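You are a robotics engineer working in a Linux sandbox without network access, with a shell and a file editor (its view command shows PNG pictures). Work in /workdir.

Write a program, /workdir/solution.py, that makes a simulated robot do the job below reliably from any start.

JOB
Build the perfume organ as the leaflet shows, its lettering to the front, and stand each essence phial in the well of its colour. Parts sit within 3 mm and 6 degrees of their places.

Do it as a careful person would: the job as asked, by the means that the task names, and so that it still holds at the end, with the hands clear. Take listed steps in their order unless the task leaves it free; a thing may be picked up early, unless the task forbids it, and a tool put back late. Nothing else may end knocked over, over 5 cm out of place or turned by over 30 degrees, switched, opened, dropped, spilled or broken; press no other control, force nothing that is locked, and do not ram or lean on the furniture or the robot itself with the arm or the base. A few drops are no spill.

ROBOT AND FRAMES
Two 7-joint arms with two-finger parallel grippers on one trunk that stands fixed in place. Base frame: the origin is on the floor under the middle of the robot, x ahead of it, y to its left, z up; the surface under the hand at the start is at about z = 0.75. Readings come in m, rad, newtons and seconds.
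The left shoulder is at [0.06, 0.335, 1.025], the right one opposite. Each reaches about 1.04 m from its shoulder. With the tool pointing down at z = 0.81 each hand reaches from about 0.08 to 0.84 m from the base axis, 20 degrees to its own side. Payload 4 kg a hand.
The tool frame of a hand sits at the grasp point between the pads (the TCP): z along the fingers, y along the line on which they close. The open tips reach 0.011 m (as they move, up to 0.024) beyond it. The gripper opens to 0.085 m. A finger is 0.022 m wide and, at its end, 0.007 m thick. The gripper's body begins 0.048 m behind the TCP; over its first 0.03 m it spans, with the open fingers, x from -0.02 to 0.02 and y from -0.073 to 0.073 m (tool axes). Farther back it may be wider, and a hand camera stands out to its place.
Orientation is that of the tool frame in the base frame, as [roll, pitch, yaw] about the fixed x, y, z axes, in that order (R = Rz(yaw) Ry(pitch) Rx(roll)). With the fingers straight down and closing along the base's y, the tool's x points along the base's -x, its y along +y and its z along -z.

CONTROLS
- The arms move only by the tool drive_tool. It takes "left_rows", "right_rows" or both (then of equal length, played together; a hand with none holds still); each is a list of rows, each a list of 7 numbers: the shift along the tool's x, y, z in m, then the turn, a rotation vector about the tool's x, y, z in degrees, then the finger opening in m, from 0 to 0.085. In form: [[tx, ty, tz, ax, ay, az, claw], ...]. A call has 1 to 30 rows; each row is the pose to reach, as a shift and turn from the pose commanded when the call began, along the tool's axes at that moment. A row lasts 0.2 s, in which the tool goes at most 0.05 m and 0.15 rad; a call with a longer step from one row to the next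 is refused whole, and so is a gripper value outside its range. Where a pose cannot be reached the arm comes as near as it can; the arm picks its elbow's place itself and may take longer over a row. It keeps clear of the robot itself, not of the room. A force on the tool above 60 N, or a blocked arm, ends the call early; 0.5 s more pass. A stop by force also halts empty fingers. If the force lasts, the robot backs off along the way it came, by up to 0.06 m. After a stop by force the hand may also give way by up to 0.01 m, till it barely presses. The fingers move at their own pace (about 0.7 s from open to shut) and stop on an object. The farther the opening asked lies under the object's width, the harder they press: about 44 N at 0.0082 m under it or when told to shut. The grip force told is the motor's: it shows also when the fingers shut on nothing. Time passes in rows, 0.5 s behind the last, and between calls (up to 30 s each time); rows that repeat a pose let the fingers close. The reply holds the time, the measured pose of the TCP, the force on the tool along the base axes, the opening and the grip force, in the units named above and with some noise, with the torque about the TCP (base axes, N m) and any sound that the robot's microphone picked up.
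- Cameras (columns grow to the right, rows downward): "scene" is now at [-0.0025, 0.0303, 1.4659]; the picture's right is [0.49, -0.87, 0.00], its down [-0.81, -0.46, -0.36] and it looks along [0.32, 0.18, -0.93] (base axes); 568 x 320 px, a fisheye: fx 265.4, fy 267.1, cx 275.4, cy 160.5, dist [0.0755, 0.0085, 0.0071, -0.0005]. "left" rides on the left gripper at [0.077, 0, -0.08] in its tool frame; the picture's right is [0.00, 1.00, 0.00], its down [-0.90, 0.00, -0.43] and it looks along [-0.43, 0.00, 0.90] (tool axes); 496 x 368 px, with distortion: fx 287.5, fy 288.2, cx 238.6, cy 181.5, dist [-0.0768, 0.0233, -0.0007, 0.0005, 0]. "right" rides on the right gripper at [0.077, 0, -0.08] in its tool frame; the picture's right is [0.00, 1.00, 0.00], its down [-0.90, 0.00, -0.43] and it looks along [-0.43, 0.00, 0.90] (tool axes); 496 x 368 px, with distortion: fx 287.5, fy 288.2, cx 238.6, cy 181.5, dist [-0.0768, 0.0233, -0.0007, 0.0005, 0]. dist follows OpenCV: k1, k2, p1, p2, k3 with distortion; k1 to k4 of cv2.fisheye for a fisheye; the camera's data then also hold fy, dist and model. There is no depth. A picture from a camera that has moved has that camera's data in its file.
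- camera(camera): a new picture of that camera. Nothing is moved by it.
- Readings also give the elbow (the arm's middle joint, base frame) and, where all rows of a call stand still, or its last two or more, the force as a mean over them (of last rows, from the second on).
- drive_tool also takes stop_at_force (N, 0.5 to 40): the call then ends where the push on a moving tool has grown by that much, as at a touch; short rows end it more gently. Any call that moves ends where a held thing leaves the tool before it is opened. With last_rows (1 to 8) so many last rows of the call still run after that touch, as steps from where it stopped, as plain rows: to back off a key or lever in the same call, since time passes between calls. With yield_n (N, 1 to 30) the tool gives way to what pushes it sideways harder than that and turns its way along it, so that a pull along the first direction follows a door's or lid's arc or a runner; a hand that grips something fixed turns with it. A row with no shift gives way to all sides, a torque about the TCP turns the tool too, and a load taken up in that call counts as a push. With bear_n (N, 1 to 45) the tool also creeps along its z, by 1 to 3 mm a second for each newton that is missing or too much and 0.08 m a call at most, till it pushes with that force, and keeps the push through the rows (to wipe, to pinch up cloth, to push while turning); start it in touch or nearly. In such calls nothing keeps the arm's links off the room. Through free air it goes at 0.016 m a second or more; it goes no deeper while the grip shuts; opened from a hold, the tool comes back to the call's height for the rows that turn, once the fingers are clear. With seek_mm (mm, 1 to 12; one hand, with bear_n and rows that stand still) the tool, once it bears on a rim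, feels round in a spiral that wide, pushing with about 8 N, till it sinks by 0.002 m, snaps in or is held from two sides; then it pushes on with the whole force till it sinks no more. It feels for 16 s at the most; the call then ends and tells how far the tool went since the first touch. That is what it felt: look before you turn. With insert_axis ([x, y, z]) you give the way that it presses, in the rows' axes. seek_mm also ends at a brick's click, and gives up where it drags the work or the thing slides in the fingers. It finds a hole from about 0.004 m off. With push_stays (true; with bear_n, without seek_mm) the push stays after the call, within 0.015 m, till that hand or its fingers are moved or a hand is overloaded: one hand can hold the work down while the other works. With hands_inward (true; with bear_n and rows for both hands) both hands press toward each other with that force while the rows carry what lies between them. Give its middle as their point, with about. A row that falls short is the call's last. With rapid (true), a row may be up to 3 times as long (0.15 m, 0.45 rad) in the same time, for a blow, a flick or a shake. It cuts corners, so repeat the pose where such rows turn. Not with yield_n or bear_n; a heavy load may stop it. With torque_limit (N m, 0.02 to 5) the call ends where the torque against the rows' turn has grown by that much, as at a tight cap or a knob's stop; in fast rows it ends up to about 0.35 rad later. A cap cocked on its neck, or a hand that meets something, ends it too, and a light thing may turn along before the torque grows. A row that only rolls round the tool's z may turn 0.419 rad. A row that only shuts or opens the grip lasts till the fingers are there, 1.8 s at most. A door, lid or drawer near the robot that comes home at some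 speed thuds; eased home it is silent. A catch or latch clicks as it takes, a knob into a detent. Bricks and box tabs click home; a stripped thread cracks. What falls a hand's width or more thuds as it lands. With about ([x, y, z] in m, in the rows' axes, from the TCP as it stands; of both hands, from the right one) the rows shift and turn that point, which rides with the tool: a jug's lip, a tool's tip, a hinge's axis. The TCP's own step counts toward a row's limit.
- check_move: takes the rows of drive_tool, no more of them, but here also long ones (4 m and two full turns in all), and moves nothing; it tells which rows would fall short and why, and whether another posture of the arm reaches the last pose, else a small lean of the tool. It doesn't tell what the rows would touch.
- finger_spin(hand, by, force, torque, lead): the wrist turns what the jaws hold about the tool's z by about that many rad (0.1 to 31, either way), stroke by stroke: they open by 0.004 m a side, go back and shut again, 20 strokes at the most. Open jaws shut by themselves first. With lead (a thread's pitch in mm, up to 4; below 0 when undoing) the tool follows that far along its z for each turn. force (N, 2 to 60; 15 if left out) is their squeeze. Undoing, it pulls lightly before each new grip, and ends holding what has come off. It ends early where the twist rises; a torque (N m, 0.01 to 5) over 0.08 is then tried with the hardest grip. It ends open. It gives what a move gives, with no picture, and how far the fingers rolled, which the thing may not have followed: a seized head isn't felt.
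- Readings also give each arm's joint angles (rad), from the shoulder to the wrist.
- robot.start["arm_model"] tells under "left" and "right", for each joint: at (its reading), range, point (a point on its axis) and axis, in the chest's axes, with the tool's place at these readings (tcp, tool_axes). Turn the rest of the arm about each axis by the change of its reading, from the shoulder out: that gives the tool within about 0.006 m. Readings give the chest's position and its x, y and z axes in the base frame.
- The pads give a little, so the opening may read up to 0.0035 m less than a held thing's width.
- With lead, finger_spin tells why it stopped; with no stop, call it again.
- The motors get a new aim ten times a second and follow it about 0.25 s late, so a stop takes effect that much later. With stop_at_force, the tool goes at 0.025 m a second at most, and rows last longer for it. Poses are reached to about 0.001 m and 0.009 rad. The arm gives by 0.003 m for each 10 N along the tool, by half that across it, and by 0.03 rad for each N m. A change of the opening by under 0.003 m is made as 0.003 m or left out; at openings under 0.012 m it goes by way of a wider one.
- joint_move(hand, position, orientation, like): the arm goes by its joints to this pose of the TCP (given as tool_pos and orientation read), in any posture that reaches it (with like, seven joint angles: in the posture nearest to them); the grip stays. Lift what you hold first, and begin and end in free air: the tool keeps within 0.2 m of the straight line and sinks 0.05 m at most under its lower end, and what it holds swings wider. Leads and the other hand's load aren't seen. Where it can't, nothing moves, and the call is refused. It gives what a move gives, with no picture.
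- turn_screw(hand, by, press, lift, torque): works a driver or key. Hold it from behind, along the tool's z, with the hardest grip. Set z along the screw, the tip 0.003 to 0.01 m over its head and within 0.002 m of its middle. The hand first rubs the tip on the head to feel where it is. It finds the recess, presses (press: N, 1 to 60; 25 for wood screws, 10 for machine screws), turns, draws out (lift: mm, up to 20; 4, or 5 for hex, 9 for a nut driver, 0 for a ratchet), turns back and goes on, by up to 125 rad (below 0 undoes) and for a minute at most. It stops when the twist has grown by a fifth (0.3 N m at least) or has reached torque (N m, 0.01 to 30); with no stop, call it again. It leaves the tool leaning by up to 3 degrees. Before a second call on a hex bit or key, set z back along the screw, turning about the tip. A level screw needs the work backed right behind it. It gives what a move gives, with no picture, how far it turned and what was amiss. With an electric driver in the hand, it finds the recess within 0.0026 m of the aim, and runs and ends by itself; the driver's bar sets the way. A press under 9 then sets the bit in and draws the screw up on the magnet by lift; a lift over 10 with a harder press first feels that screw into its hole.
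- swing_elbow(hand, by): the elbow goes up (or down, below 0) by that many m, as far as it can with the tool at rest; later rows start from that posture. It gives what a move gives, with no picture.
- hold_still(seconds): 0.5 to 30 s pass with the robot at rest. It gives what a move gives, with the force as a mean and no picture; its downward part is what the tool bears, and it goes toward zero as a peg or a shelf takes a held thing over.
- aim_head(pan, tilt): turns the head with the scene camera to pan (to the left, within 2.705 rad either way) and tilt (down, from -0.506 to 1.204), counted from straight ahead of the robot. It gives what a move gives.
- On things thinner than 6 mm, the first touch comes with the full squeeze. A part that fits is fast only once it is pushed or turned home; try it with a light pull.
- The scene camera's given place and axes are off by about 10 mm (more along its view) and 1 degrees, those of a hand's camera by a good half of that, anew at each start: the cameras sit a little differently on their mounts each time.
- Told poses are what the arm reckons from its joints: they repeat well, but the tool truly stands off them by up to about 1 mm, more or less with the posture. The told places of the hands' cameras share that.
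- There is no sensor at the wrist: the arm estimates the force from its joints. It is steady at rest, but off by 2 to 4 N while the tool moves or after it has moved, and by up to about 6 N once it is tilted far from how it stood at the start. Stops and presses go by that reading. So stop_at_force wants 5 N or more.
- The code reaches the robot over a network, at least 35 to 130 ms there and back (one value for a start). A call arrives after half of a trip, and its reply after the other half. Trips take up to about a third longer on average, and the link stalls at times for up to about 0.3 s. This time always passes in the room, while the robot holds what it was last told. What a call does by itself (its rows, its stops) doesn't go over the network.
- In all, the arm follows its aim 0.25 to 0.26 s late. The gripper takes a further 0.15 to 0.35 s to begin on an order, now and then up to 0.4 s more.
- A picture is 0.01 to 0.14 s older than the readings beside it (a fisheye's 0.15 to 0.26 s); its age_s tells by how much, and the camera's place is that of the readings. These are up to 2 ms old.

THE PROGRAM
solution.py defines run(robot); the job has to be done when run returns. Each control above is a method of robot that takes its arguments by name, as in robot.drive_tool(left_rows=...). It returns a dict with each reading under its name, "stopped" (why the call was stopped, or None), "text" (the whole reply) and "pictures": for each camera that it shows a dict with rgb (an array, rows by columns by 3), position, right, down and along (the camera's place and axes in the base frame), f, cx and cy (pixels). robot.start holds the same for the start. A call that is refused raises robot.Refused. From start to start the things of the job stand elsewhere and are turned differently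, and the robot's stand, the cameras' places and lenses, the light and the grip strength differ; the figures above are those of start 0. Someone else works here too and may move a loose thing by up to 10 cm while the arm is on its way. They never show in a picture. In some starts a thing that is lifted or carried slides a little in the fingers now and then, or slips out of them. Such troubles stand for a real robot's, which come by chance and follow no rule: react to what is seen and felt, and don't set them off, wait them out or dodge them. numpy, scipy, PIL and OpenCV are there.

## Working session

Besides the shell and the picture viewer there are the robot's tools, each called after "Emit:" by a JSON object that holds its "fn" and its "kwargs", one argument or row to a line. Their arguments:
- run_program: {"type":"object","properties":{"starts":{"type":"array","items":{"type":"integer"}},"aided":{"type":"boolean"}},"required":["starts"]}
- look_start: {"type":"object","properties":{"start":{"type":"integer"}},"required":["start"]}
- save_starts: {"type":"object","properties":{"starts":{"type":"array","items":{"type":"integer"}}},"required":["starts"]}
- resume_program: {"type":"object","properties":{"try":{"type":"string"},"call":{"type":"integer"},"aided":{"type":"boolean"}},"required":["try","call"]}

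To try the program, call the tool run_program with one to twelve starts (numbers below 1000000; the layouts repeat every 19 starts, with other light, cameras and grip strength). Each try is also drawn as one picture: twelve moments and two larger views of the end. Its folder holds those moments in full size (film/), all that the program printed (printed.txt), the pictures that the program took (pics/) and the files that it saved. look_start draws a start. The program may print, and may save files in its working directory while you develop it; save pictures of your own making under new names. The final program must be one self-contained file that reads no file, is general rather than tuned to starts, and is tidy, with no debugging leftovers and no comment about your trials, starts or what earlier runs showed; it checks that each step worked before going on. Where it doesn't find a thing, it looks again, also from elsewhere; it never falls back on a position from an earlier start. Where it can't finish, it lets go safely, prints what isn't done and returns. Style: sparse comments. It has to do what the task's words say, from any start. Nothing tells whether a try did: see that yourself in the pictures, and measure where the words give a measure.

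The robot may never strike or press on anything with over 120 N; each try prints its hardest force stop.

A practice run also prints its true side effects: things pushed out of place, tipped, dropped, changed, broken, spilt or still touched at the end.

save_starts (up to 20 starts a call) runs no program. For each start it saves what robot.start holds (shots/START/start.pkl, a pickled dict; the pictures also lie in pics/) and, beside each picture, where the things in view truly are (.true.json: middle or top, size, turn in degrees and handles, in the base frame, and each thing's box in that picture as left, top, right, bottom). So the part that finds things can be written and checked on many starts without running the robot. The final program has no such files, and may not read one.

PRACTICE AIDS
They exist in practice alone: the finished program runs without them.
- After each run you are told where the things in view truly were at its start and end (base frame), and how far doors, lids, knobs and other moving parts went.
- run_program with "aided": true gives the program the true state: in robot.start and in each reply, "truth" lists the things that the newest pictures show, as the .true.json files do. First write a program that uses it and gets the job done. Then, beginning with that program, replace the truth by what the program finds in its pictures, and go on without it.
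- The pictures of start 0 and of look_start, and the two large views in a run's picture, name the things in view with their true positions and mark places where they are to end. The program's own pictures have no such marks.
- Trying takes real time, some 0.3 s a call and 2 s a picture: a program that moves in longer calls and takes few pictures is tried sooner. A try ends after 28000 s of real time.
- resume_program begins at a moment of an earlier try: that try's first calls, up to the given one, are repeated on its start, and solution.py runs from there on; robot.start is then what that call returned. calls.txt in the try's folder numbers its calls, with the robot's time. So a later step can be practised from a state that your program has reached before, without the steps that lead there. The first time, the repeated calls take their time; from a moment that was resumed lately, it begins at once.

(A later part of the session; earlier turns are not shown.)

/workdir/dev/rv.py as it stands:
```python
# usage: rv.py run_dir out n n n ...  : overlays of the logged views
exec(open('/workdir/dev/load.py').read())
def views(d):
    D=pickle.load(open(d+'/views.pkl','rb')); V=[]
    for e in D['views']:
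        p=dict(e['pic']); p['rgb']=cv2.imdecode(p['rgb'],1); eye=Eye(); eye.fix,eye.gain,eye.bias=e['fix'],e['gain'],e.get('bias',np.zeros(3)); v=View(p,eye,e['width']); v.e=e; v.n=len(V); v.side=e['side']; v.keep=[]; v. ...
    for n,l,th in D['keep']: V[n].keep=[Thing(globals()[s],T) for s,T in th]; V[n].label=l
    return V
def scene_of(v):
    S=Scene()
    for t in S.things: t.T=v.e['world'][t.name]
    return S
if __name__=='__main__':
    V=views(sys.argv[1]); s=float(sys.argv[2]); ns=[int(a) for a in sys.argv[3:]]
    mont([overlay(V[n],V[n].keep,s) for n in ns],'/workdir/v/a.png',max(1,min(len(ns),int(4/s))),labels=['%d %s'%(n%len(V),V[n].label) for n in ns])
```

Emit:
{"fn": "run_program", "kwargs": {
  "starts": [121,122,123,124,125,126,127,128]
}}

```text
start 121: the program ran to its end; ended at 1037 s after 526 calls; force stops 0; side effects: none; picture: runs/040_start121/film.png
truly, at the start (base frame, m): organ base middle [0.488, 0.1, 0.77], turned -90.0 degrees; stepped cheek middle [0.576, -0.218, 0.845], turned -180.0 degrees; stepped cheek middle [0.628, -0.218, 0.845], turned -180.0 degrees; green tier middle [0.479, 0.39, 0.767], turned -90.0 degrees; brown essence phial middle [0.456, -0.288, 0.788], turned 96.0 degrees; black essence phial middle [0.403, -0.213, 0.788], turned -134.0 degrees; teal essence phial middle [0.519, -0.154, 0.788], turned -43.0 degrees; grey essence phial middle [0.461, -0.095, 0.788], turned -108.0 degrees; pink tier middle [0.555, 0.39, 0.767], turned -90.0 degrees; red essence phial middle [0.403, -0.095, 0.788], turned -160.0 degrees; purple essence phial middle [0.519, -0.272, 0.788], turned -17.0 degrees; pink essence phial middle [0.458, -0.17, 0.788], turned 177.0 degrees; blue essence phial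 middle [0.403, -0.272, 0.788], turned -121.0 degrees; cream tier middle [0.37, 0.399, 0.767], turned -99.0 degrees; yellow essence phial middle [0.519, -0.213, 0.788], turned -30.0 degrees; green essence phial middle [0.461, -0.213, 0.788], turned -82.0 degrees
truly, at the end (base frame, m): organ base middle [0.488, 0.1, 0.77], turned -90.0 degrees; stepped cheek middle [0.509, 0.213, 0.859], turned -90.0 degrees; stepped cheek middle [0.509, -0.012, 0.859], turned -90.0 degrees; green tier middle [0.451, 0.101, 0.801], turned -90.0 degrees; brown essence phial middle [0.452, 0.176, 0.826], turned 36.0 degrees; teal essence phial middle [0.328, 0.32, 0.763], turned -90.0 degrees; pink tier middle [0.499, 0.1, 0.833], turned -90.0 degrees; red essence phial middle [0.499, 0.175, 0.858], turned 55.0 degrees; purple essence phial middle [0.5, 0.126, 0.858], turned -84.0 degrees; pink essence phial middle [0.5, 0.075, 0.858], turned -153.0 degrees; blue essence phial middle [0.499, 0.025, 0.858], turned 33.0 degrees; cream tier middle [0.547, 0.1, 0.865], turned -90.0 degrees; yellow essence phial middle [0.547, 0.175, 0.89], turned 66.0 degrees; green essence phial middle [0.547, 0.126, 0.89], turned 164.0 degrees; white essence phial middle [0.547, 0.075, 0.89], turned 62.0 degrees; orange essence phial middle [0.547, 0.025, 0.89], turned -139.0 degrees
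the orange phial slipped out of the fingers
the teal phial is not where it was
the right arm stopped: fell short
the right arm stopped: fell short
the teal phial is not where it was
the right arm stopped: fell short
the right arm stopped: fell short
the right arm stopped: fell short
the right arm stopped: fell short
the right arm stopped: fell short
the right arm stopped: fell short
Not in place: teal phial, strip pot
calls 526 sim 1036.8 pics 161 real 979

start 122: the program ran to its end; ended at 958 s after 506 calls; force stops 0; side effects: none; picture: runs/040_start122/film.png
truly, at the start (base frame, m): organ base middle [0.488, 0.1, 0.77], turned -90.0 degrees; stepped cheek middle [0.576, -0.218, 0.845], turned 180.0 degrees; stepped cheek middle [0.628, -0.218, 0.845], turned 180.0 degrees; green tier middle [0.494, 0.395, 0.767], turned -90.0 degrees; brown essence phial middle [0.464, -0.289, 0.788], turned -139.0 degrees; black essence phial middle [0.403, -0.213, 0.788], turned -134.0 degrees; teal essence phial middle [0.519, -0.154, 0.788], turned -43.0 degrees; grey essence phial middle [0.461, -0.095, 0.788], turned -108.0 degrees; pink tier middle [0.555, 0.39, 0.767], turned -90.0 degrees; red essence phial middle [0.403, -0.095, 0.788], turned -160.0 degrees; purple essence phial middle [0.519, -0.272, 0.788], turned -17.0 degrees; pink essence phial middle [0.461, -0.154, 0.788], turned -95.0 degrees; blue essence phial middle [0.403, -0.272, 0.788], turned -121.0 degrees; cream tier middle [0.403, 0.39, 0.767], turned -90.0 degrees; yellow essence phial middle [0.519, -0.213, 0.788], turned -30.0 degrees; green essence phial middle [0.461, -0.213, 0.788], turned -82.0 degrees
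truly, at the end (base frame, m): organ base middle [0.488, 0.1, 0.77], turned -90.0 degrees; stepped cheek middle [0.509, -0.012, 0.859], turned -90.0 degrees; stepped cheek middle [0.51, 0.212, 0.859], turned -90.0 degrees; green tier middle [0.452, 0.1, 0.801], turned -90.0 degrees; brown essence phial middle [0.453, 0.175, 0.826], turned -166.0 degrees; black essence phial middle [0.451, 0.125, 0.826], turned -5.0 degrees; teal essence phial middle [0.451, 0.075, 0.826], turned 87.0 degrees; grey essence phial middle [0.452, 0.025, 0.826], turned 40.0 degrees; pink tier middle [0.501, 0.099, 0.833], turned -90.0 degrees; red essence phial middle [0.501, 0.174, 0.858], turned 59.0 degrees; purple essence phial middle [0.501, 0.125, 0.858], turned -47.0 degrees; pink essence phial middle [0.502, 0.075, 0.858], turned -74.0 degrees; blue essence phial middle [0.501, 0.024, 0.858], turned 29.0 degrees; cream tier middle [0.549, 0.099, 0.865], turned -90.0 degrees; yellow essence phial middle [0.549, 0.175, 0.89], turned 54.0 degrees; green essence phial middle [0.549, 0.124, 0.89], turned 6.0 degrees
The perfume organ is built and filled.
calls 506 sim 957.9 pics 155 real 918

start 123: the program ran to its end; ended at 881 s after 487 calls; force stops 0; side effects: none; picture: runs/040_start123/film.png
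truly, at the start (base frame, m): organ base middle [0.442, 0.0, 0.77], turned -90.0 degrees; stepped cheek middle [0.531, -0.318, 0.845], turned -180.0 degrees; stepped cheek middle [0.583, -0.318, 0.845], turned -180.0 degrees; green tier middle [0.433, 0.29, 0.767], turned -90.0 degrees; brown essence phial middle [0.416, -0.372, 0.788], turned -69.0 degrees; black essence phial middle [0.358, -0.313, 0.788], turned -134.0 degrees; teal essence phial middle [0.474, -0.254, 0.788], turned -43.0 degrees; grey essence phial middle [0.416, -0.195, 0.788], turned -108.0 degrees; pink tier middle [0.509, 0.29, 0.767], turned -90.0 degrees; red essence phial middle [0.358, -0.195, 0.788], turned -160.0 degrees; purple essence phial middle [0.474, -0.372, 0.788], turned -17.0 degrees; pink essence phial middle [0.416, -0.254, 0.788], turned -95.0 degrees; blue essence phial middle [0.342, -0.36, 0.788], turned -167.0 degrees; cream tier middle [0.347, 0.308, 0.767], turned -90.0 degrees; yellow essence phial middle [0.474, -0.313, 0.788], turned -30.0 degrees; green essence phial middle [0.416, -0.313, 0.788], turned -82.0 degrees
truly, at the end (base frame, m): organ base middle [0.443, 0.0, 0.77], turned -90.0 degrees; stepped cheek middle [0.463, 0.111, 0.859], turned -90.0 degrees; stepped cheek middle [0.464, -0.113, 0.859], turned -90.0 degrees; green tier middle [0.406, 0.0, 0.801], turned -90.0 degrees; brown essence phial middle [0.406, 0.075, 0.826], turned 81.0 degrees; black essence phial middle [0.406, 0.024, 0.826], turned 16.0 degrees; teal essence phial middle [0.406, -0.025, 0.826], turned 101.0 degrees; grey essence phial middle [0.406, -0.075, 0.826], turned 42.0 degrees; pink tier middle [0.454, 0.0, 0.833], turned -90.0 degrees; red essence phial middle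 [0.454, 0.074, 0.858], turned -7.0 degrees; purple essence phial middle [0.454, 0.025, 0.858], turned 133.0 degrees; pink essence phial middle [0.454, -0.025, 0.858], turned 53.0 degrees; blue essence phial middle [0.454, -0.075, 0.858], turned -17.0 degrees; cream tier middle [0.502, 0.0, 0.865], turned -90.0 degrees; yellow essence phial middle [0.502, 0.075, 0.89], turned 120.0 degrees; green essence phial middle [0.502, 0.025, 0.89], turned 68.0 degrees
The perfume organ is built and filled.
calls 487 sim 880.7 pics 154 real 841

start 124: the program ran to its end; ended at 1019 s after 534 calls; force stops 0; side effects: none; picture: runs/040_start124/film.png
truly, at the start (base frame, m): organ base middle [0.488, 0.15, 0.77], turned -90.0 degrees; stepped cheek middle [0.576, -0.168, 0.845], turned 180.0 degrees; stepped cheek middle [0.628, -0.168, 0.845], turned 180.0 degrees; green tier middle [0.479, 0.44, 0.767], turned -90.0 degrees; brown essence phial middle [0.461, -0.222, 0.788], turned -69.0 degrees; black essence phial middle [0.403, -0.163, 0.788], turned -134.0 degrees; teal essence phial middle [0.519, -0.104, 0.788], turned -43.0 degrees; grey essence phial middle [0.461, -0.045, 0.788], turned -108.0 degrees; pink tier middle [0.555, 0.44, 0.767], turned -90.0 degrees; red essence phial middle [0.384, -0.047, 0.788], turned -61.0 degrees; purple essence phial middle [0.519, -0.222, 0.788], turned -17.0 degrees; pink essence phial middle [0.461, -0.104, 0.788], turned -95.0 degrees; blue essence phial middle [0.403, -0.222, 0.788], turned -121.0 degrees; cream tier middle [0.328, 0.212, 0.758], turned 88.0 degrees; yellow essence phial middle [0.519, -0.163, 0.788], turned -30.0 degrees; green essence phial middle [0.461, -0.163, 0.788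], turned -82.0 degrees
truly, at the end (base frame, m): organ base middle [0.488, 0.15, 0.77], turned -90.0 degrees; stepped cheek middle [0.51, 0.038, 0.859], turned -90.0 degrees; stepped cheek middle [0.509, 0.262, 0.859], turned -90.0 degrees; green tier middle [0.452, 0.15, 0.801], turned -90.0 degrees; brown essence phial middle [0.453, 0.224, 0.826], turned -8.0 degrees; black essence phial middle [0.452, 0.174, 0.826], turned 77.0 degrees; teal essence phial middle [0.452, 0.125, 0.826], turned 84.0 degrees; grey essence phial middle [0.452, 0.075, 0.826], turned 32.0 degrees; pink tier middle [0.501, 0.15, 0.833], turned -90.0 degrees; red essence phial middle [0.501, 0.225, 0.858], turned 150.0 degrees; purple essence phial middle [0.501, 0.175, 0.858], turned 37.0 degrees; pink essence phial middle [0.501, 0.125, 0.858], turned 116.0 degrees; blue essence phial middle [0.502, 0.075, 0.858], turned -154.0 degrees; cream tier middle [0.548, 0.15, 0.865], turned -90.0 degrees; yellow essence phial middle [0.548, 0.225, 0.89], turned 49.0 degrees; green essence phial middle [0.548, 0.176, 0.89], turned 17.0 degrees
the fingers meet something at the cream tier
The perfume organ is built and filled.
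calls 534 sim 1018.6 pics 164 real 930

start 125: the program ran to its end; ended at 1091 s after 607 calls; force stops 0; side effects: none; picture: runs/040_start125/film.png
truly, at the start (base frame, m): organ base middle [0.408, 0.011, 0.77], turned 175.0 degrees; stepped cheek middle [0.526, -0.318, 0.845], turned -180.0 degrees; stepped cheek middle [0.578, -0.318, 0.845], turned -180.0 degrees; green tier middle [0.429, 0.29, 0.767], turned -90.0 degrees; brown essence phial middle [0.399, -0.389, 0.788], turned 4.0 degrees; black essence phial middle [0.335, -0.313, 0.788], turned -164.0 degrees; teal essence phial middle [0.469, -0.254, 0.788], turned -43.0 degrees; grey essence phial middle [0.411, -0.195, 0.788], turned -108.0 degrees; pink tier middle [0.505, 0.29, 0.767], turned -90.0 degrees; red essence phial middle [0.353, -0.195, 0.788], turned -160.0 degrees; purple essence phial middle [0.466, -0.383, 0.788], turned 88.0 degrees; pink essence phial middle [0.411, -0.254, 0.788], turned -95.0 degrees; blue essence phial middle [0.353, -0.372, 0.788], turned -121.0 degrees; cream tier middle [0.353, 0.29, 0.767], turned -90.0 degrees; yellow essence phial middle [0.463, -0.332, 0.788], turned -162.0 degrees; green essence phial middle [0.411, -0.313, 0.788], turned -82.0 degrees
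truly, at the end (base frame, m): organ base middle [0.408, 0.011, 0.77], turned 175.0 degrees; stepped cheek middle [0.518, -0.019, 0.859], turned 175.0 degrees; stepped cheek middle [0.295, 0.0, 0.859], turned 175.0 degrees; green tier middle [0.411, 0.048, 0.801], turned 175.0 degrees; brown essence phial middle [0.486, 0.042, 0.826], turned 119.0 degrees; black essence phial middle [0.436, 0.046, 0.826], turned -94.0 degrees; teal essence phial middle [0.385, 0.051, 0.826], turned -16.0 degrees; grey essence phial middle [0.336, 0.055, 0.826], turned -53.0 degrees; pink tier middle [0.406, 0.0, 0.833], turned 175.0 degrees; red essence phial middle [0.48, -0.005, 0.858], turned -93.0 degrees; purple essence phial middle [0.431, -0.002, 0.858], turned 113.0 degrees; pink essence phial middle [0.381, 0.003, 0.858], turned -40.0 degrees; blue essence phial middle [0.332, 0.008, 0.858], turned -119.0 degrees; cream tier middle [0.403, -0.048, 0.865], turned 175.0 degrees; yellow essence phial middle [0.477, -0.054, 0.89], turned -170.0 degrees; green essence phial middle [0.428, -0.05, 0.89], turned 8.0 degrees
the left cheek slipped out of the fingers
The perfume organ is built and filled.
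calls 607 sim 1091.3 pics 196 real 1029

start 126: the program ran to its end; ended at 1346 s after 669 calls; force stops 0; side effects: none; picture: runs/040_start126/film.png
truly, at the start (base frame, m): organ base middle [0.383, 0.147, 0.77], turned -91.0 degrees; stepped cheek middle [0.464, -0.172, 0.845], turned 179.0 degrees; stepped cheek middle [0.516, -0.174, 0.845], turned 179.0 degrees; green tier middle [0.381, 0.438, 0.767], turned -91.0 degrees; brown essence phial middle [0.347, -0.224, 0.788], turned -70.0 degrees; black essence phial middle [0.275, -0.165, 0.788], turned -89.0 degrees; teal essence phial middle [0.408, -0.107, 0.788], turned -44.0 degrees; grey essence phial middle [0.352, -0.047, 0.788], turned -109.0 degrees; pink tier middle [0.457, 0.436, 0.767], turned -91.0 degrees; red essence phial middle [0.294, -0.046, 0.788], turned -161.0 degrees; purple essence phial middle [0.405, -0.225, 0.788], turned -18.0 degrees; pink essence phial middle [0.346, -0.117, 0.788], turned -137.0 degrees; blue essence phial middle [0.289, -0.222, 0.788], turned -122.0 degrees; cream tier middle [0.305, 0.439, 0.767], turned -91.0 degrees; yellow essence phial middle [0.407, -0.166, 0.788], turned -31.0 degrees; green essence phial middle [0.349, -0.165, 0.788], turned -83.0 degrees
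truly, at the end (base frame, m): organ base middle [0.383, 0.147, 0.77], turned -91.0 degrees; stepped cheek middle [0.402, 0.035, 0.859], turned -91.0 degrees; stepped cheek middle [0.407, 0.259, 0.859], turned -91.0 degrees; green tier middle [0.348, 0.148, 0.801], turned -91.0 degrees; brown essence phial middle [0.35, 0.223, 0.826], turned -42.0 degrees; black essence phial middle [0.348, 0.173, 0.826], turned 68.0 degrees; teal essence phial middle [0.347, 0.123, 0.826], turned 106.0 degrees; grey essence phial middle [0.346, 0.073, 0.826], turned 12.0 degrees; pink tier middle [0.396, 0.147, 0.833], turned -91.0 degrees; red essence phial middle [0.396, 0.222, 0.858], turned 48.0 degrees; purple essence phial middle [0.397, 0.171, 0.858], turned 9.0 degrees; pink essence phial middle [0.395, 0.121, 0.858], turned -18.0 degrees; blue essence phial middle [0.394, 0.071, 0.858], turned 25.0 degrees; cream tier middle [0.444, 0.146, 0.865], turned -91.0 degrees; yellow essence phial middle [0.446, 0.22, 0.89], turned 178.0 degrees; green essence phial middle [0.445, 0.171, 0.89], turned 160.0 degrees
the left cheek slipped out of the fingers
the crest is not where it was
the black phial is not where it was
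The perfume organ is built and filled.
calls 669 sim 1346.0 pics 225 real 1277

start 127: the program ran to its end; ended at 862 s after 490 calls; force stops 0; side effects: none; picture: runs/040_start127/film.png
truly, at the start (base frame, m): organ base middle [0.488, 0.0, 0.77], turned -90.0 degrees; stepped cheek middle [0.576, -0.318, 0.845], turned 180.0 degrees; stepped cheek middle [0.628, -0.318, 0.845], turned 180.0 degrees; green tier middle [0.493, 0.349, 0.767], turned -88.0 degrees; brown essence phial middle [0.461, -0.372, 0.788], turned -69.0 degrees; black essence phial middle [0.403, -0.313, 0.788], turned -134.0 degrees; teal essence phial middle [0.519, -0.254, 0.788], turned -43.0 degrees; grey essence phial middle [0.461, -0.195, 0.788], turned -108.0 degrees; pink tier middle [0.555, 0.29, 0.767], turned -90.0 degrees; red essence phial middle [0.403, -0.195, 0.788], turned -160.0 degrees; purple essence phial middle [0.519, -0.372, 0.788], turned -17.0 degrees; pink essence phial middle [0.461, -0.254, 0.788], turned -95.0 degrees; blue essence phial middle [0.384, -0.371, 0.788], turned 77.0 degrees; cream tier middle [0.406, 0.305, 0.767], turned -93.0 degrees; yellow essence phial middle [0.519, -0.313, 0.788], turned -30.0 degrees; green essence phial middle [0.461, -0.313, 0.788], turned -82.0 degrees
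truly, at the end (base frame, m): organ base middle [0.488, 0.0, 0.77], turned -90.0 degrees; stepped cheek middle [0.509, -0.112, 0.859], turned -90.0 degrees; stepped cheek middle [0.509, 0.112, 0.859], turned -90.0 degrees; green tier middle [0.452, 0.0, 0.801], turned -90.0 degrees; brown essence phial middle [0.452, 0.076, 0.826], turned 81.0 degrees; black essence phial middle [0.452, 0.026, 0.826], turned 19.0 degrees; teal essence phial middle [0.451, -0.025, 0.826], turned 110.0 degrees; grey essence phial middle [0.451, -0.075, 0.826], turned 34.0 degrees; pink tier middle [0.5, 0.0, 0.833], turned -90.0 degrees; red essence phial middle [0.5, 0.075, 0.858], turned -21.0 degrees; purple essence phial middle [0.499, 0.025, 0.858], turned 132.0 degrees; pink essence phial middle [0.5, -0.025, 0.858], turned 55.0 degrees; blue essence phial middle [0.499, -0.075, 0.858], turned -132.0 degrees; cream tier middle [0.548, 0.0, 0.865], turned -90.0 degrees; yellow essence phial middle [0.548, 0.075, 0.89], turned 119.0 degrees; green essence phial middle [0.548, 0.025, 0.89], turned 68.0 degrees
The perfume organ is built and filled.
calls 490 sim 862.0 pics 154 real 829

start 128: the program ran to its end; ended at 894 s after 483 calls; force stops 0; side effects: none; picture: runs/040_start128/film.png
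truly, at the start (base frame, m): organ base middle [0.538, 0.15, 0.77], turned -90.0 degrees; stepped cheek middle [0.626, -0.168, 0.845], turned -180.0 degrees; stepped cheek middle [0.678, -0.168, 0.845], turned -180.0 degrees; green tier middle [0.529, 0.44, 0.767], turned -90.0 degrees; brown essence phial middle [0.524, -0.235, 0.788], turned -79.0 degrees; black essence phial middle [0.453, -0.163, 0.788], turned -134.0 degrees; teal essence phial middle [0.56, -0.095, 0.788], turned -38.0 degrees; grey essence phial middle [0.511, -0.045, 0.788], turned -108.0 degrees; pink tier middle [0.607, 0.504, 0.767], turned -88.0 degrees; red essence phial middle [0.453, -0.045, 0.788], turned -160.0 degrees; purple essence phial middle [0.569, -0.222, 0.788], turned -17.0 degrees; pink essence phial middle [0.511, -0.104, 0.788], turned -95.0 degrees; blue essence phial middle [0.441, -0.218, 0.788], turned -64.0 degrees; cream tier middle [0.453, 0.44, 0.767], turned -90.0 degrees; yellow essence phial middle [0.569, -0.163, 0.788], turned -30.0 degrees; green essence phial middle [0.511, -0.163, 0.788], turned -82.0 degrees
truly, at the end (base frame, m): organ base middle [0.538, 0.15, 0.77], turned -90.0 degrees; stepped cheek middle [0.559, 0.262, 0.859], turned -90.0 degrees; stepped cheek middle [0.56, 0.038, 0.859], turned -90.0 degrees; green tier middle [0.503, 0.15, 0.801], turned -90.0 degrees; brown essence phial middle [0.503, 0.225, 0.826], turned -19.0 degrees; black essence phial middle [0.503, 0.175, 0.826], turned -104.0 degrees; teal essence phial middle [0.503, 0.125, 0.826], turned -85.0 degrees; grey essence phial middle [0.503, 0.075, 0.826], turned 122.0 degrees; pink tier middle [0.551, 0.15, 0.833], turned -90.0 degrees; red essence phial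 middle [0.551, 0.225, 0.858], turned 70.0 degrees; purple essence phial middle [0.552, 0.175, 0.858], turned -45.0 degrees; pink essence phial middle [0.551, 0.125, 0.858], turned -65.0 degrees; blue essence phial middle [0.55, 0.074, 0.858], turned 1.0 degrees; cream tier middle [0.599, 0.149, 0.865], turned -90.0 degrees; yellow essence phial middle [0.599, 0.225, 0.89], turned 30.0 degrees; green essence phial middle [0.599, 0.175, 0.89], turned 6.0 degrees
The perfume organ is built and filled.
calls 483 sim 894.1 pics 154 real 852
```

```bash
cd /workdir && grep -n -v "^ hand\|^ seat\|^    nb\|^ grip\|^ high" runs/040_start121/log.txt | tail -70 | cut -c1-260
```

```text
260:  confirm purple phial [119] 0.91 0.82 58 hue 0.0 [ 0.7  0.4 -0.1 -0.1  0.   0. ]
261:pink phial left 2.2 call 367
262:  confirm pink phial [120] 0.83 0.72 60 hue 0.0 [-0.   0.1 -0.3  0.9  1.5 -0.1]
266:  confirm pink phial [121] 0.81 0.62 80 hue 0.8 [ 0.   0.1  0.2  1.   1.3 -0.1]
267:  confirm pink phial [122] 0.79 0.67 86 hue 0.8 [-0.1 -0.1  0.3  0.4  0.8 -0. ]
273: in [ 0.1 -0.  -0.9 -5.8 -1.5  4.7] [-1.8 -0.1  5.2] None
274:  confirm pink phial [125] 0.91 0.87 48 hue 0.1 [ 0.3 -0.2  0.1  0.1 -0.1 -0. ]
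275:blue phial right 1.8 call 387
276:  confirm blue phial [126] 0.84 0.83 112 hue 0.0 [-0.2 -0.1  0.1 -0.3  0.4 -0. ]
279:  confirm blue phial [127] 0.89 0.82 122 hue 0.5 [-0.1 -0.3 -0.3  0.   0.5 -0. ]
280:  confirm blue phial [128] 0.93 0.88 124 hue 0.6 [ 0.1 -0.2  0.1  0.5  0.7 -0.2]
286: in [-0.1  0.3 -0.7 -1.9 -6.1  8.2] [-0.2  1.3  0.8] stopped in row 20 
287:  confirm blue phial [131] 0.85 0.79 86 hue 0.1 [-0.5 -0.3 -0.6  0.2 -0.8 -0. ]
288:brown phial right 2.2 call 408
289:  confirm brown phial [132] 0.92 0.89 72 hue 0.3 [-0.  -0.4  0.  -1.3  0.9 -0. ]
291:  confirm brown phial [133] 0.87 0.82 84 hue 0.3 [ 0.1 -0.2 -0.2 -0.9  0.2  0. ]
292:  confirm brown phial [134] 0.82 0.78 92 hue 0.8 [ 0.1 -0.1 -0.  -0.3  0.1  0. ]
298: in [-0.1  0.6 -0.9  1.3 -1.6 -1. ] [-0.7  0.   3.1] None
299:  confirm brown phial [137] 0.82 0.54 58 hue 0.0 [ 0.5  0.1 -0.1 -0.2  0.2  0. ]
300:black phial right 2.2 call 427
301:  confirm black phial [138] 0.90 0.87 72 hue 0.7 [-0.2 -0.1 -0.4 -1.5  1.   0. ]
302:   refit | 0.72 0.57 84 [ 0.6  0.5 -0.3  0.  -1.3  0. ] | 0.80 0.80 72 [  4.    0.4   2.2  -2.2 -88.7   6.2]
303:  confirm black phial [139] 0.72 0.57 84 hue 1.0 [ 0.1 -0.8 -0.3 -1.1  0.7  0. ]
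304:   refit | 0.74 0.71 94 [ 0.   0.3 -0.  -0.5  0.2 -0.2] | 0.85 0.84 86 [  1.3   0.3   0.4  -0.7 -29.4   0. ]
305:  confirm black phial [140] 0.74 0.71 94 hue 1.5 [ 0.2 -0.2 -0.   0.5  0.3 -0.2]
307:   refit | 0.67 0.66 51 [-0.2  0.   0.5 -0.1  2.7 -0. ] | 0.70 0.70 54 [-0.2  0.  -0.1 -0.4 10.3  0. ]
312: in [ 0.   0.4 -0.7  0.1 -2.4  4.6] [-0.3 -2.2  1. ] None
313:   refit | 0.72 0.58 56 [-0.4  0.2  0.2  0.2  0.2  0. ] | 0.74 0.59 58 [-1.4  0.4  2.6  4.6  2.8  0. ]
314:  confirm black phial [143] 0.72 0.58 56 hue 0.3 [ 0.4 -0.2  0.2 -0.2 -0.2  0. ]
315:teal phial right 5.6 call 448
316:  NOTE SHORT 449 ["right hand out of reach, approached as far as the arm can: row 7 (row 7: the arm would meet the robot's body; short by 0.031 m and 0.087 rad)"]
317:TROUBLE 450 ('the right arm stopped: fell short',) None
318:teal phial right 7.0 call 450
319:  NOTE SHORT 451 ['right hand out of reach, approached as far as the arm can: row 8 (row 8: the arm would meet the other arm; short by 0.028 m and 0.052 rad)']
320:TROUBLE 452 ('the right arm stopped: fell short',) None
321:grey phial right 1.6 call 452
322:   refit | 0.64 0.62 112 [ 0.3  0.2 -0.5  0.6 -1.4 -0. ] | 0.70 0.70 110 [ 1.3  0.  -2.9 -4.7 -5.6  0.4]
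323:  confirm grey phial [144] 0.64 0.62 112 hue 0.0 [-0.  -0.4 -0.5 -1.5  0.2 -0. ]
325:  confirm grey phial [145] 0.84 0.80 122 hue 0.3 [ 0.1 -0.3  0.5 -0.4 -0.4  0.1]
326:  confirm grey phial [146] 0.91 0.86 124 hue 0.3 [ 0.1  0.1  0.  -0.6  1.1 -0.2]
332: in [ 0.2  0.2 -0.5  0.2 -2.  -1.1] [ 0.6 -1.5  1. ] stopped in row 19 
333:  confirm grey phial [149] 0.89 0.83 86 hue 0.0 [ 0.1 -0.1 -0.1 -0.2 -0.7  0. ]
334:orange phial right 1.2 left 1.7 call 471
335:  confirm orange phial [150] 0.89 0.85 146 hue 0.7 [ 0.6 -0.1  0.4  0.   0.3 -4.4]
336:  confirm orange phial [151] 0.90 0.80 142 hue 0.8 [ 0.3  0.1  0.6  0.1  0.6 -0.6]
337:  confirm orange phial [152] 0.90 0.79 134 hue 0.9 [ 0.2 -0.2  0.1  0.3  2.3 -0.3]
340:  confirm orange phial [154] 0.87 0.85 84 hue 2.4 [ -0.6   0.1  -0.6  -2.6  -0.3 -37.3]
341:  confirm orange phial [155] 0.93 0.91 85 hue 2.2 [ -0.3   0.1   0.6  -1.6  -0.3 -16.9]
342:  confirm orange phial [156] 0.90 0.84 83 hue 3.3 [-0.2 -0.  -0.1 -0.4 -0.1 -0.9]
348: in [-0.5 -0.2  0.6  0.8  2.5  0. ] [-1.  -0.1  5.4] None
349:  confirm orange phial [159] 0.89 0.89 94 hue 3.0 [-0.9  0.2 -1.1  0.5 -1.  -0.1]
350:teal phial right 9.5 call 508
351:   refit | 0.38 0.52 128 [-0.2  0.8  0.6 19.6 -0.1 -1.5] | 0.56 0.71 109 [ -5.2   0.3  -0.2   8.2 162.   -0.6]
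352:  confirm teal phial [160] 0.38 0.52 128 hue 0.6 [ -0.5  -0.8   0.2  -0.    0.1 -19.6]
353:TROUBLE 514 ('the teal phial is not where it was',) None
354:  NOTE SHORT 515 ['right hand out of reach, approached as far as the arm can: row 2 (row 2: the arm would meet the other arm; short by 0.01 m and 0.0 rad)']
355:TROUBLE 516 ('the right arm stopped: fell short',) None
356: sweep for teal phial [0.3 0.3 0.8]
357:  NOTE SHORT 517 ['right hand out of reach, approached as far as the arm can: row 2 (row 2: the arm would meet the other arm; short by 0.01 m and 0.0 rad)']
358:TROUBLE 518 ('the right arm stopped: fell short',) None
359: sweep for teal phial [0.3 0.3 0.8]
360:  NOTE SHORT 519 ['right hand out of reach, approached as far as the arm can: row 2 (row 2: the arm would meet the other arm; short by 0.009 m and 0.0 rad)']
361:TROUBLE 520 ('the right arm stopped: fell short',) None
362: sweep for teal phial [0.3 0.3 0.8]
363:  NOTE SHORT 521 ['right hand out of reach, approached as far as the arm can: row 2 (row 2: the arm would meet the other arm; short by 0.01 m and 0.0 rad)']
364:TROUBLE 522 ('the right arm stopped: fell short',) None
365: sweep for teal phial [0.3 0.3 0.8]
366:  NOTE SHORT 523 ['right hand out of reach, approached as far as the arm can: row 2 (row 2: the arm would meet the other arm; short by 0.011 m and 0.0 rad)']
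367:TROUBLE 524 ('the right arm stopped: fell short',) None
368:  NOTE SHORT 525 ['right hand out of reach, approached as far as the arm can: row 2 (row 2: the arm would meet the other arm; short by 0.011 m and 0.0 rad)']
```

View /workdir/runs/040_start121/film.png

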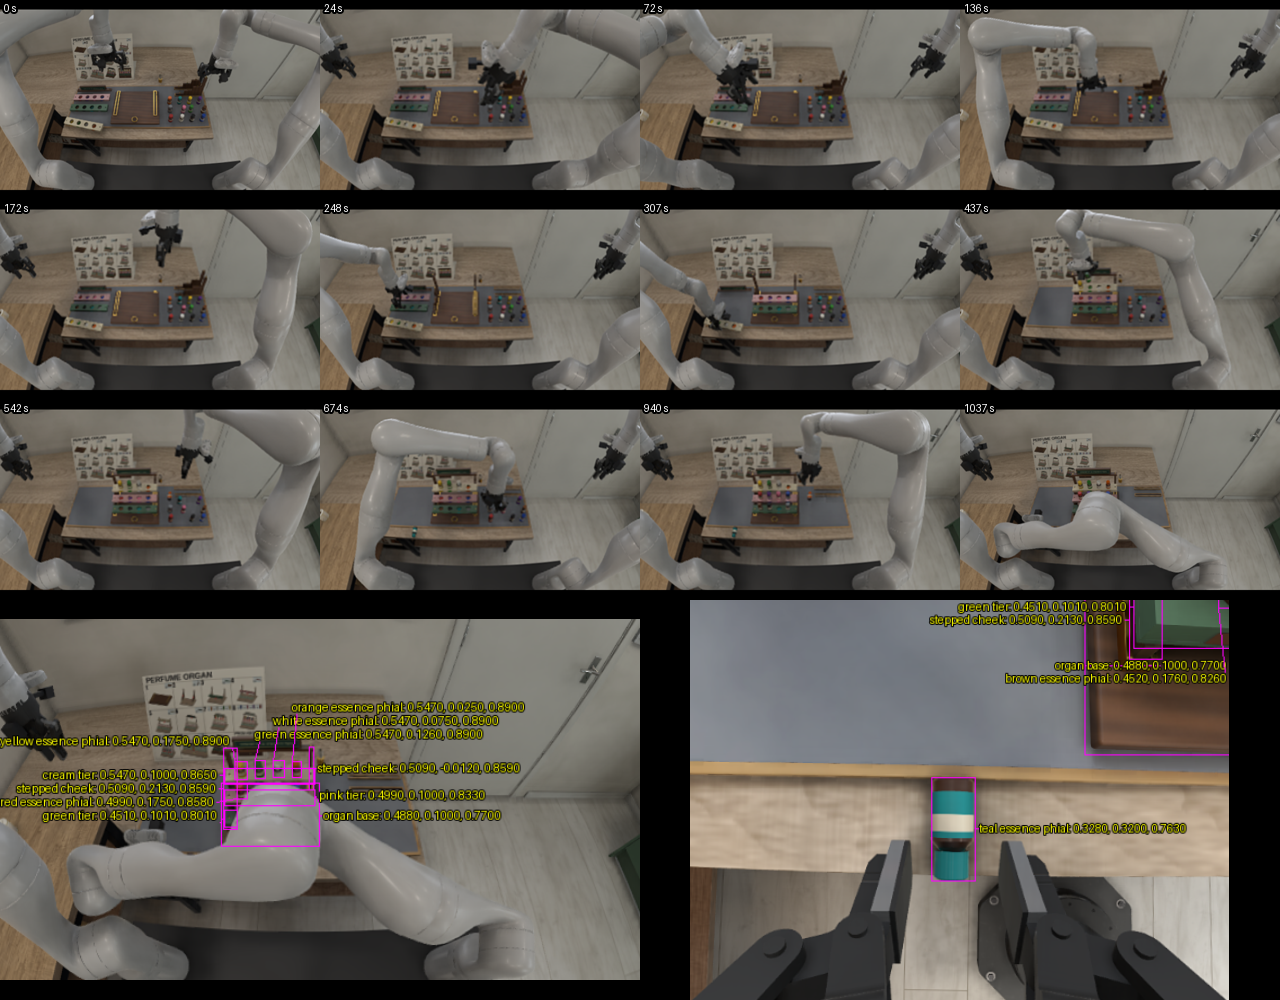

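```bash
cd /workdir && cat src/f_joints.py
```

```text
# ---------------------------------------------------------------- the arms

DOWN = np.diag([-1.0, 1.0, -1.0])
OPEN = 0.085
SWIVEL = 18                     # by how many degrees an easy posture has the elbow leaning outward
EASY = 140                      # the left hand's heading in the middle of its wrist's range
HOVER = 0.07                    # how far above a grip the hand stops to look


def aimed(heading, tilt=0.0):
    """Tool axes for a hand whose camera faces this heading; tilt tips the fingers that way."""
    return turn(Z, heading) @ turn(Y, -tilt) @ DOWN


def watching(point, distance, R):
    """The tool pose with axes R whose camera has the point in the middle of its picture."""
    return pose(point - R @ apply(MOUNT, distance * Z), R)


def between(A, B, lap=0, step=0.04, angle=0.12):
    """Poses from A to B, going lap further times round the vertical."""
    D = B[:3, :3] @ A[:3, :3].T
    twist = np.degrees(np.arctan2(D[1, 0] - D[0, 1], D[0, 0] + D[1, 1])) + 360 * lap
    swing = rotvec(A[:3, :3].T @ turn(Z, -twist) @ B[:3, :3])
    way = B[:3, 3] - A[:3, 3]
    count = max(1, int(np.ceil(max(norm(way) / step, (abs(np.radians(twist)) + norm(swing)) / angle))))
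    return [pose(A[:3, 3] + s * way, turn(Z, s * twist) @ A[:3, :3] @ Rotation.from_rotvec(s * swing).as_matrix())
            for s in np.arange(1, count + 1) / count]


class Joints:
    """The arm's chain, to foresee which ways of the tool it can follow."""

    def __init__(self, model, chest, sign):
        self.sign = sign
        self.zero, self.range = np.array(model['at']), np.array(model['range'])
        self.points = apply(chest, model['point'])
        self.axes = unit(np.array(model['axis']) @ chest[:3, :3].T)
        self.tool = chest @ pose(model['tcp'], Rotation.from_matrix(np.transpose(model['tool_axes'])).as_matrix())

    def chain(self, q):
        turns = Rotation.from_rotvec(self.axes * (q - self.zero)[:, None]).as_matrix()
        T, axes, points = np.eye(4), [], []
        for R, axis, point in zip(turns, self.axes, self.points):
            axes.append(T[:3, :3] @ axis)
            points.append(apply(T, point))
            T = T @ pose(point - R @ point, R)
        return T @ self.tool, np.array(axes), np.array(points)

    def forward(self, q):
        T, axes, points = self.chain(q)
        return T, np.vstack([np.cross(axes, T[:3, 3] - points).T, axes.T])

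    def swivel(self, q):
        """By how many degrees the elbow leans outward from its highest place."""
        _, shoulder, _, elbow, _, wrist, _ = self.chain(q)[2]
        side = unit(np.cross(Z, wrist - shoulder))
        up = unit(np.cross(wrist - shoulder, side))
        return np.degrees(np.arctan2(self.sign * side @ (elbow - shoulder), up @ (elbow - shoulder)))

    def wrist(self, T):
        """Where the wrist is from the shoulder, with the tool at pose T."""
        return T[:3, 3] - 0.3 * T[:3, 2] - self.points[1]

    def ascent(self, T, z):
        """Poses that lead from T to height z: straight up as far as the arm reaches, then in toward the shoulder."""
        wrist, rise = self.wrist(T), max(z - T[2, 3], 0)
        out = norm(wrist[:2])
        lift = np.clip(np.sqrt(max(0.728 ** 2 - out ** 2, 0)) - wrist[2], 0, rise)
        inward = out - np.sqrt(max(0.675 ** 2 - (wrist[2] + rise) ** 2, 0.1))
        return [shifted(T, lift * Z)] + [shifted(T, np.r_[-inward / out * wrist[:2], rise])] * int(inward > 0)

    def posture(self, T):
        """Joint angles for pose T with the elbow leaning a little outward, or None."""
        x, y, _ = self.wrist(T)
        q = np.array([-self.sign * np.arctan2(y, x) - 0.35, 0.6, -0.5, 1.4, 0.3, 1.4, 0.0])
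        start = self.forward(q)[0]
        for target in between(start, T, step=0.08, angle=0.3) + [T] * 5:
            F, J = self.forward(q)
            lean = self.swivel(q)
            slope = [(self.swivel(q + 1e-4 * e) - lean) / 1e-4 for e in np.eye(7)[:4]] + [0] * 3
            error = np.r_[change(F, target), np.clip(SWIVEL - lean, -10, 10)]
            J = np.vstack([J, slope])
            q = q + J.T @ np.linalg.solve(J @ J.T + 1e-4 * np.eye(7), error)
        q = np.radians(wrap(np.degrees(q)))
        return q if norm(error[:6]) < 0.002 and self.room(q) > 0.06 else None

    def room(self, q):
        return min((q - self.range[:, 0]).min(), (self.range[:, 1] - q).min())

    def follow(self, q, poses, margin):
        """The last joint angles on this way, or None unless the joints keep this margin to their ends."""
        for target in poses:
            for _ in range(3):
                T, J = self.forward(q)
                error = change(T, target)
                q = q + J.T @ np.linalg.solve(J @ J.T + 1e-4 * np.eye(6), error)
            if norm(error[:3]) > 0.002 or self.room(q) < margin:
                return None
        return q

    def legs(self, q, corners):
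        """The legs of a way through the corner poses that the joints can follow, or None."""
        legs, margin = [], 0.06 if self.room(q) > 0.06 else self.room(q) - 0.1
        for A, B in zip(corners, corners[1:]):
            for lap in (0, 1, -1) if norm(rotvec(inverse(A) @ B)) > 0.1 else (0,):
                leg = between(A, B, lap)
                end = self.follow(q, leg, margin)
                if end is not None:
                    break
            else:
                return None
            legs, q = legs + [leg], end
        return legs

    def perch(self, T, z):
        """A pose near T at height z, with the tool upright, in which the joints have room to all sides."""
        x, y = np.clip(T[:2, 3] * [1, self.sign], (0.38, 0.05), (0.48, 0.45))
        return pose([x, y * self.sign, z], aimed(yaw_of(T) + 180))

    def detours(self, A, B):
        """Lists of poses to pass between A and B, for ever more awkward turns of the tool."""
        half = between(A, B, step=norm(B[:3, 3] - A[:3, 3]) / 1.5 + MM, angle=10)[0]
        inner = shifted(half, X * (0.42 - half[0, 3] + 0.3 * half[0, 2]))
        hub = pose(self.perch(half, half[2, 3])[:3, 3], aimed(EASY * self.sign))
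        return [], [inner], [hub], [self.perch(A, A[2, 3]), hub, self.perch(B, B[2, 3])]


def route(room, bodies, joints, q, start, end):
    """The lowest clear way up, across and down for the hand and its load, which may sag (shapes, poses on the tool)."""
    def clear(T):
        return all(room.leeway(shape, T @ at) > margin for (shape, at), margin in zip(bodies, (0.018, 0.035)))

    for detour in range(4):
        for top in np.arange(min(start[2, 3], end[2, 3], 1.2), 1.21, 0.02):
            up, down = joints.ascent(start, top), joints.ascent(end, top)
            corners = [*up, *joints.detours(up[-1], down[-1])[detour], *down[::-1]]
            if all(map(clear, corners)):
                legs = joints.legs(q, [start, *corners, end])
                if legs is None or any(room.gap(bodies[0][0], T) < 0 for T in legs[-1]):
                    break
                if all(clear(T) for leg in legs[1:-1] for T in leg):
                    route.detour = detour  # DBG
                    return [T for leg in legs for T in leg]
    return None
```

```bash
cd /workdir && grep -n "teal\|TROUBLE\|NOTE\|SOUND\|sweep\|call " runs/040_start121/log.txt | cut -c1-220 | head -70
```

```text
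20:  found teal phial 0.87 hue 0.0 lean 0 [ 518.6 -154.   758.9]
26:left cheek right 4.0 call 71
45:right cheek right 2.0 call 91
61:green tier left 1.3 call 111
75:pink tier left 3.3 call 133
88:cream tier left 1.2 call 153
101:crest left 2.0 call 173
116:yellow phial left 3.7 call 193
125:    nb teal phial 70 0.97 61
135:green phial right 3.5 call 215
144:    nb teal phial 76 0.88 86
154:white phial left 2.0 call 237
175:orange phial right 2.5 call 259
180:    nb teal phial 88 0.86 116
185:TROUBLE 274 ('the orange phial slipped out of the fingers',) None
194:  confirm teal phial [91, 92, 93, 94, 95, 96] 0.92 0.91 499 hue 0.2 [-0.  -0.5 -0.6 -2.3  0.7 -0. ]
208:teal phial NOTE aside left [357.1 319.3 759.5] call 287
209:  confirm teal phial [97] 0.85 0.75 66 hue 0.9 [-0.1  0.1  0.1  0.8  0.7 -0.1]
216:  confirm teal phial [98] 0.80 0.69 79 hue 1.5 [ 0.  -0.3  0.2  0.4  0.3 -0.1]
217:  confirm teal phial [99] 0.83 0.73 86 hue 0.8 [-0.1 -0.   0.3  0.6 -0.  -0.1]
221:  confirm teal phial [101] 0.25 0.23 68 hue 12.0 [-4.3  1.2  0.1  0.3 -0.5 -0. ]
222:TROUBLE 308 ('the teal phial is not where it was',) None
231:  found teal phial 0.57 hue 0.2 lean 85 [363.  319.8 758.5]
232:  found teal phial 0.57 hue 0.2 lean 85 [363.  319.8 758.5]
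233:red phial left 1.6 call 324
247:purple phial right 2.5 call 344
261:pink phial left 2.2 call 367
275:blue phial right 1.8 call 387
288:brown phial right 2.2 call 408
300:black phial right 2.2 call 427
315:teal phial right 5.6 call 448
316:  NOTE SHORT 449 ["right hand out of reach, approached as far as the arm can: row 7 (row 7: the arm would meet the robot's body; short by 0.031 m and 0.087 rad)"]
317:TROUBLE 450 ('the right arm stopped: fell short',) None
318:teal phial right 7.0 call 450
319:  NOTE SHORT 451 ['right hand out of reach, approached as far as the arm can: row 8 (row 8: the arm would meet the other arm; short by 0.028 m and 0.052 rad)']
320:TROUBLE 452 ('the right arm stopped: fell short',) None
321:grey phial right 1.6 call 452
334:orange phial right 1.2 left 1.7 call 471
350:teal phial right 9.5 call 508
352:  confirm teal phial [160] 0.38 0.52 128 hue 0.6 [ -0.5  -0.8   0.2  -0.    0.1 -19.6]
353:TROUBLE 514 ('the teal phial is not where it was',) None
354:  NOTE SHORT 515 ['right hand out of reach, approached as far as the arm can: row 2 (row 2: the arm would meet the other arm; short by 0.01 m and 0.0 rad)']
355:TROUBLE 516 ('the right arm stopped: fell short',) None
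356: sweep for teal phial [0.3 0.3 0.8]
357:  NOTE SHORT 517 ['right hand out of reach, approached as far as the arm can: row 2 (row 2: the arm would meet the other arm; short by 0.01 m and 0.0 rad)']
358:TROUBLE 518 ('the right arm stopped: fell short',) None
359: sweep for teal phial [0.3 0.3 0.8]
360:  NOTE SHORT 519 ['right hand out of reach, approached as far as the arm can: row 2 (row 2: the arm would meet the other arm; short by 0.009 m and 0.0 rad)']
361:TROUBLE 520 ('the right arm stopped: fell short',) None
362: sweep for teal phial [0.3 0.3 0.8]
363:  NOTE SHORT 521 ['right hand out of reach, approached as far as the arm can: row 2 (row 2: the arm would meet the other arm; short by 0.01 m and 0.0 rad)']
364:TROUBLE 522 ('the right arm stopped: fell short',) None
365: sweep for teal phial [0.3 0.3 0.8]
366:  NOTE SHORT 523 ['right hand out of reach, approached as far as the arm can: row 2 (row 2: the arm would meet the other arm; short by 0.011 m and 0.0 rad)']
367:TROUBLE 524 ('the right arm stopped: fell short',) None
368:  NOTE SHORT 525 ['right hand out of reach, approached as far as the arm can: row 2 (row 2: the arm would meet the other arm; short by 0.011 m and 0.0 rad)']
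```

```bash
cd /workdir && sed -n 175,232p runs/040_start121/log.txt | cut -c1-200; python3 dev/rv.py runs/040_start121 0.75 90 91 93 97 99 100 101 103 160
```

```text
orange phial right 2.5 call 259
  confirm orange phial [88] 0.90 0.87 124 hue 0.1 [-0.2 -0.1  0.   1.   1.  -0. ]
    nb red phial 88 0.95 43
    nb pink phial 88 0.95 134
    nb black phial 88 0.90 57
    nb teal phial 88 0.86 116
    nb grey phial 88 0.80 73
  confirm orange phial [89] 0.93 0.86 132 hue 0.4 [0.1 0.2 0.2 0.7 1.  0. ]
  confirm orange phial [90] 0.93 0.86 132 hue 0.9 [-0.1 -0.1  0.3  0.6  1.9  0.1]
 grip 19.2 [-0.4 -0.9 -0.9]
TROUBLE 274 ('the orange phial slipped out of the fingers',) None
  confirm base [91, 92, 93, 94, 95, 96] 0.88 0.87 2430 hue 0.0 [-0.2 -0.  -0.3  0.7  1.2 -0.2]
  confirm white phial [91, 92, 93, 94, 95, 96] 0.84 0.77 175 hue 0.2 [-0.1  0.2  0.5  0.1 -0.1 -0. ]
  confirm red phial [91, 92, 93, 94, 95, 96] 0.89 0.88 440 hue 0.0 [-0.2 -0.3 -0.2  0.2  2.2 -0. ]
  confirm purple phial [91, 92, 93, 94, 95, 96] 0.92 0.91 341 hue 0.0 [ 0.1 -0.4 -0.  -2.9  0.2  0. ]
  confirm pink phial [91, 92, 93, 94, 95, 96] 0.90 0.89 439 hue 0.0 [-0.1 -0.2 -0.2  0.2  2.1 -0. ]
  confirm blue phial [91, 92, 93, 94, 95, 96] 0.92 0.89 290 hue 0.1 [ 0.1 -0.1 -0.1 -1.3  1.5 -0. ]
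  confirm brown phial [91, 92, 93, 94, 95, 96] 0.86 0.83 375 hue 0.0 [-0.  -0.4 -0.7 -2.   0.7 -0. ]
  confirm black phial [91, 92, 93, 94, 95, 96] 0.83 0.78 356 hue 0.2 [-0.1 -0.4 -0.4 -2.6  2.2 -0. ]
  confirm teal phial [91, 92, 93, 94, 95, 96] 0.92 0.91 499 hue 0.2 [-0.  -0.5 -0.6 -2.3  0.7 -0. ]
  confirm grey phial [91, 92, 93, 94, 95, 96] 0.84 0.82 488 hue 0.0 [-0.1 -0.3 -0.  -1.4  0.1 -0. ]
  confirm strip pot [91, 92, 93, 94, 95, 96] 0.90 0.85 181 hue 0.8 [-0.  -0.4 -0.3  0.1 -0.6 -0. ]
   refit | 0.21 0.22 334 [ 0.7  2.  -1.  -0.5  0.3 -0. ] | 0.29 0.22 349 [-0.5  3.4  8.8  1.5 26.2 -1.5]
   refit | 0.28 0.11 39 [-2.2  5.7 -0.  -0.2 -0.1  0. ] | 0.48 0.17 32 [  -4.     5.8    1.1   -6.6 -165.7   -0.6]
   refit | 0.25 0.21 94 [ 3.   1.8 -1.9 -0.2  0.4 -0.1] | 0.36 0.17 97 [   0.7   -3.1   -6.2 -164.8    0.6   -0. ]
   refit | 0.23 0.19 200 [-3.2  2.3 -0.8 -0.   0.  -0. ] | 0.28 0.25 190 [  -1.2    3.7   -5.1   81.9 -105.9    5.6]
   refit | 0.19 0.12 302 [ 1.  -1.7 -3.7  0.3  0.3 -0. ] | 0.34 0.31 315 [ 0.3  0.3 -8.1 45.5  0.8  1.5]
   refit | 0.28 0.19 24 [-1.9  7.2 -0.1 -0.3 -0.1  0. ] | 1.00 1.00 1 [  0.    0.1  -0.   -0.  139.6   0. ]
   refit | 0.19 0.16 127 [ 2.1  4.   0.3 -0.2  0.2 -0. ] | 0.42 0.37 122 [  2.4  -0.3  13.  -19.7 -86.2  -1.2]
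   refit | 0.22 0.19 230 [ 1.1  2.9 -0.  -0.1 -0.1  0. ] | 0.27 0.25 237 [   1.3    2.2   11.7   39.6 -126.9    3.7]
   refit | 0.26 0.21 260 [ 0.7  3.   0.7  0.   0.3 -0. ] | 0.33 0.27 330 [   2.    -1.5   17.2 -112.7  -11.9    0. ]
  found orange phial 0.83 hue 0.2 lean 88 [534.2 -97.6 769.7]
  found orange phial 0.83 hue 0.2 lean 88 [534.2 -97.6 769.7]
teal phial NOTE aside left [357.1 319.3 759.5] call 287
  confirm teal phial [97] 0.85 0.75 66 hue 0.9 [-0.1  0.1  0.1  0.8  0.7 -0.1]
    nb orange phial 97 0.78 128
    nb red phial 97 0.85 58
    nb purple phial 97 0.89 84
    nb blue phial 97 0.92 86
    nb brown phial 97 0.91 86
    nb grey phial 97 0.84 45
  confirm teal phial [98] 0.80 0.69 79 hue 1.5 [ 0.  -0.3  0.2  0.4  0.3 -0.1]
  confirm teal phial [99] 0.83 0.73 86 hue 0.8 [-0.1 -0.   0.3  0.6 -0.  -0.1]
 grip 19.6 [-0.6  0.5  1.6]
 hand 100 0.88 0.84 37 [-0.3  0.1  1.3 -0.1 -5.8 -0. ]
   refit | 0.25 0.23 68 [ 2.7  3.6  0.1 -0.6 -0.1 -0. ] | 0.43 0.44 60 [   2.     2.8   -6.1 -105.9 -125.4    8.8]
  confirm teal phial [101] 0.25 0.23 68 hue 12.0 [-4.3  1.2  0.1  0.3 -0.5 -0. ]
TROUBLE 308 ('the teal phial is not where it was',) None
   refit | 0.00 0.00 0 [0. 0. 0. 0. 0. 0.] | 0.00 0.00 0 [0. 0. 0. 0. 0. 0.]
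   refit | 0.00 0.00 0 [0. 0. 0. 0. 0. 0.] | 0.00 0.00 0 [0. 0. 0. 0. 0. 0.]
   refit | 0.00 0.00 0 [0. 0. 0. 0. 0. 0.] | 0.00 0.00 0 [0. 0. 0. 0. 0. 0.]
   refit | 0.00 0.00 0 [0. 0. 0. 0. 0. 0.] | 0.00 0.00 0 [0. 0. 0. 0. 0. 0.]
   refit | 0.16 0.14 240 [-0.7 -0.2 -1.3  0.5 -0.1  0. ] | 0.21 0.17 230 [ -3.8  -3.9   4.2  -2.  225.5  -0. ]
   refit | 0.28 0.25 15 [ 0.   0.3  0.  -0.   0.   0. ] | 0.43 0.06 8 [   1.9    3.6    4.8 -140.1    1.4   -0.1]
   refit | 0.00 0.00 0 [0. 0. 0. 0. 0. 0.] | 0.00 0.00 0 [0. 0. 0. 0. 0. 0.]
   refit | 0.00 0.00 0 [0. 0. 0. 0. 0. 0.] | 0.00 0.00 0 [0. 0. 0. 0. 0. 0.]
  found teal phial 0.57 hue 0.2 lean 85 [363.  319.8 758.5]
  found teal phial 0.57 hue 0.2 lean 85 [363.  319.8 758.5]
```

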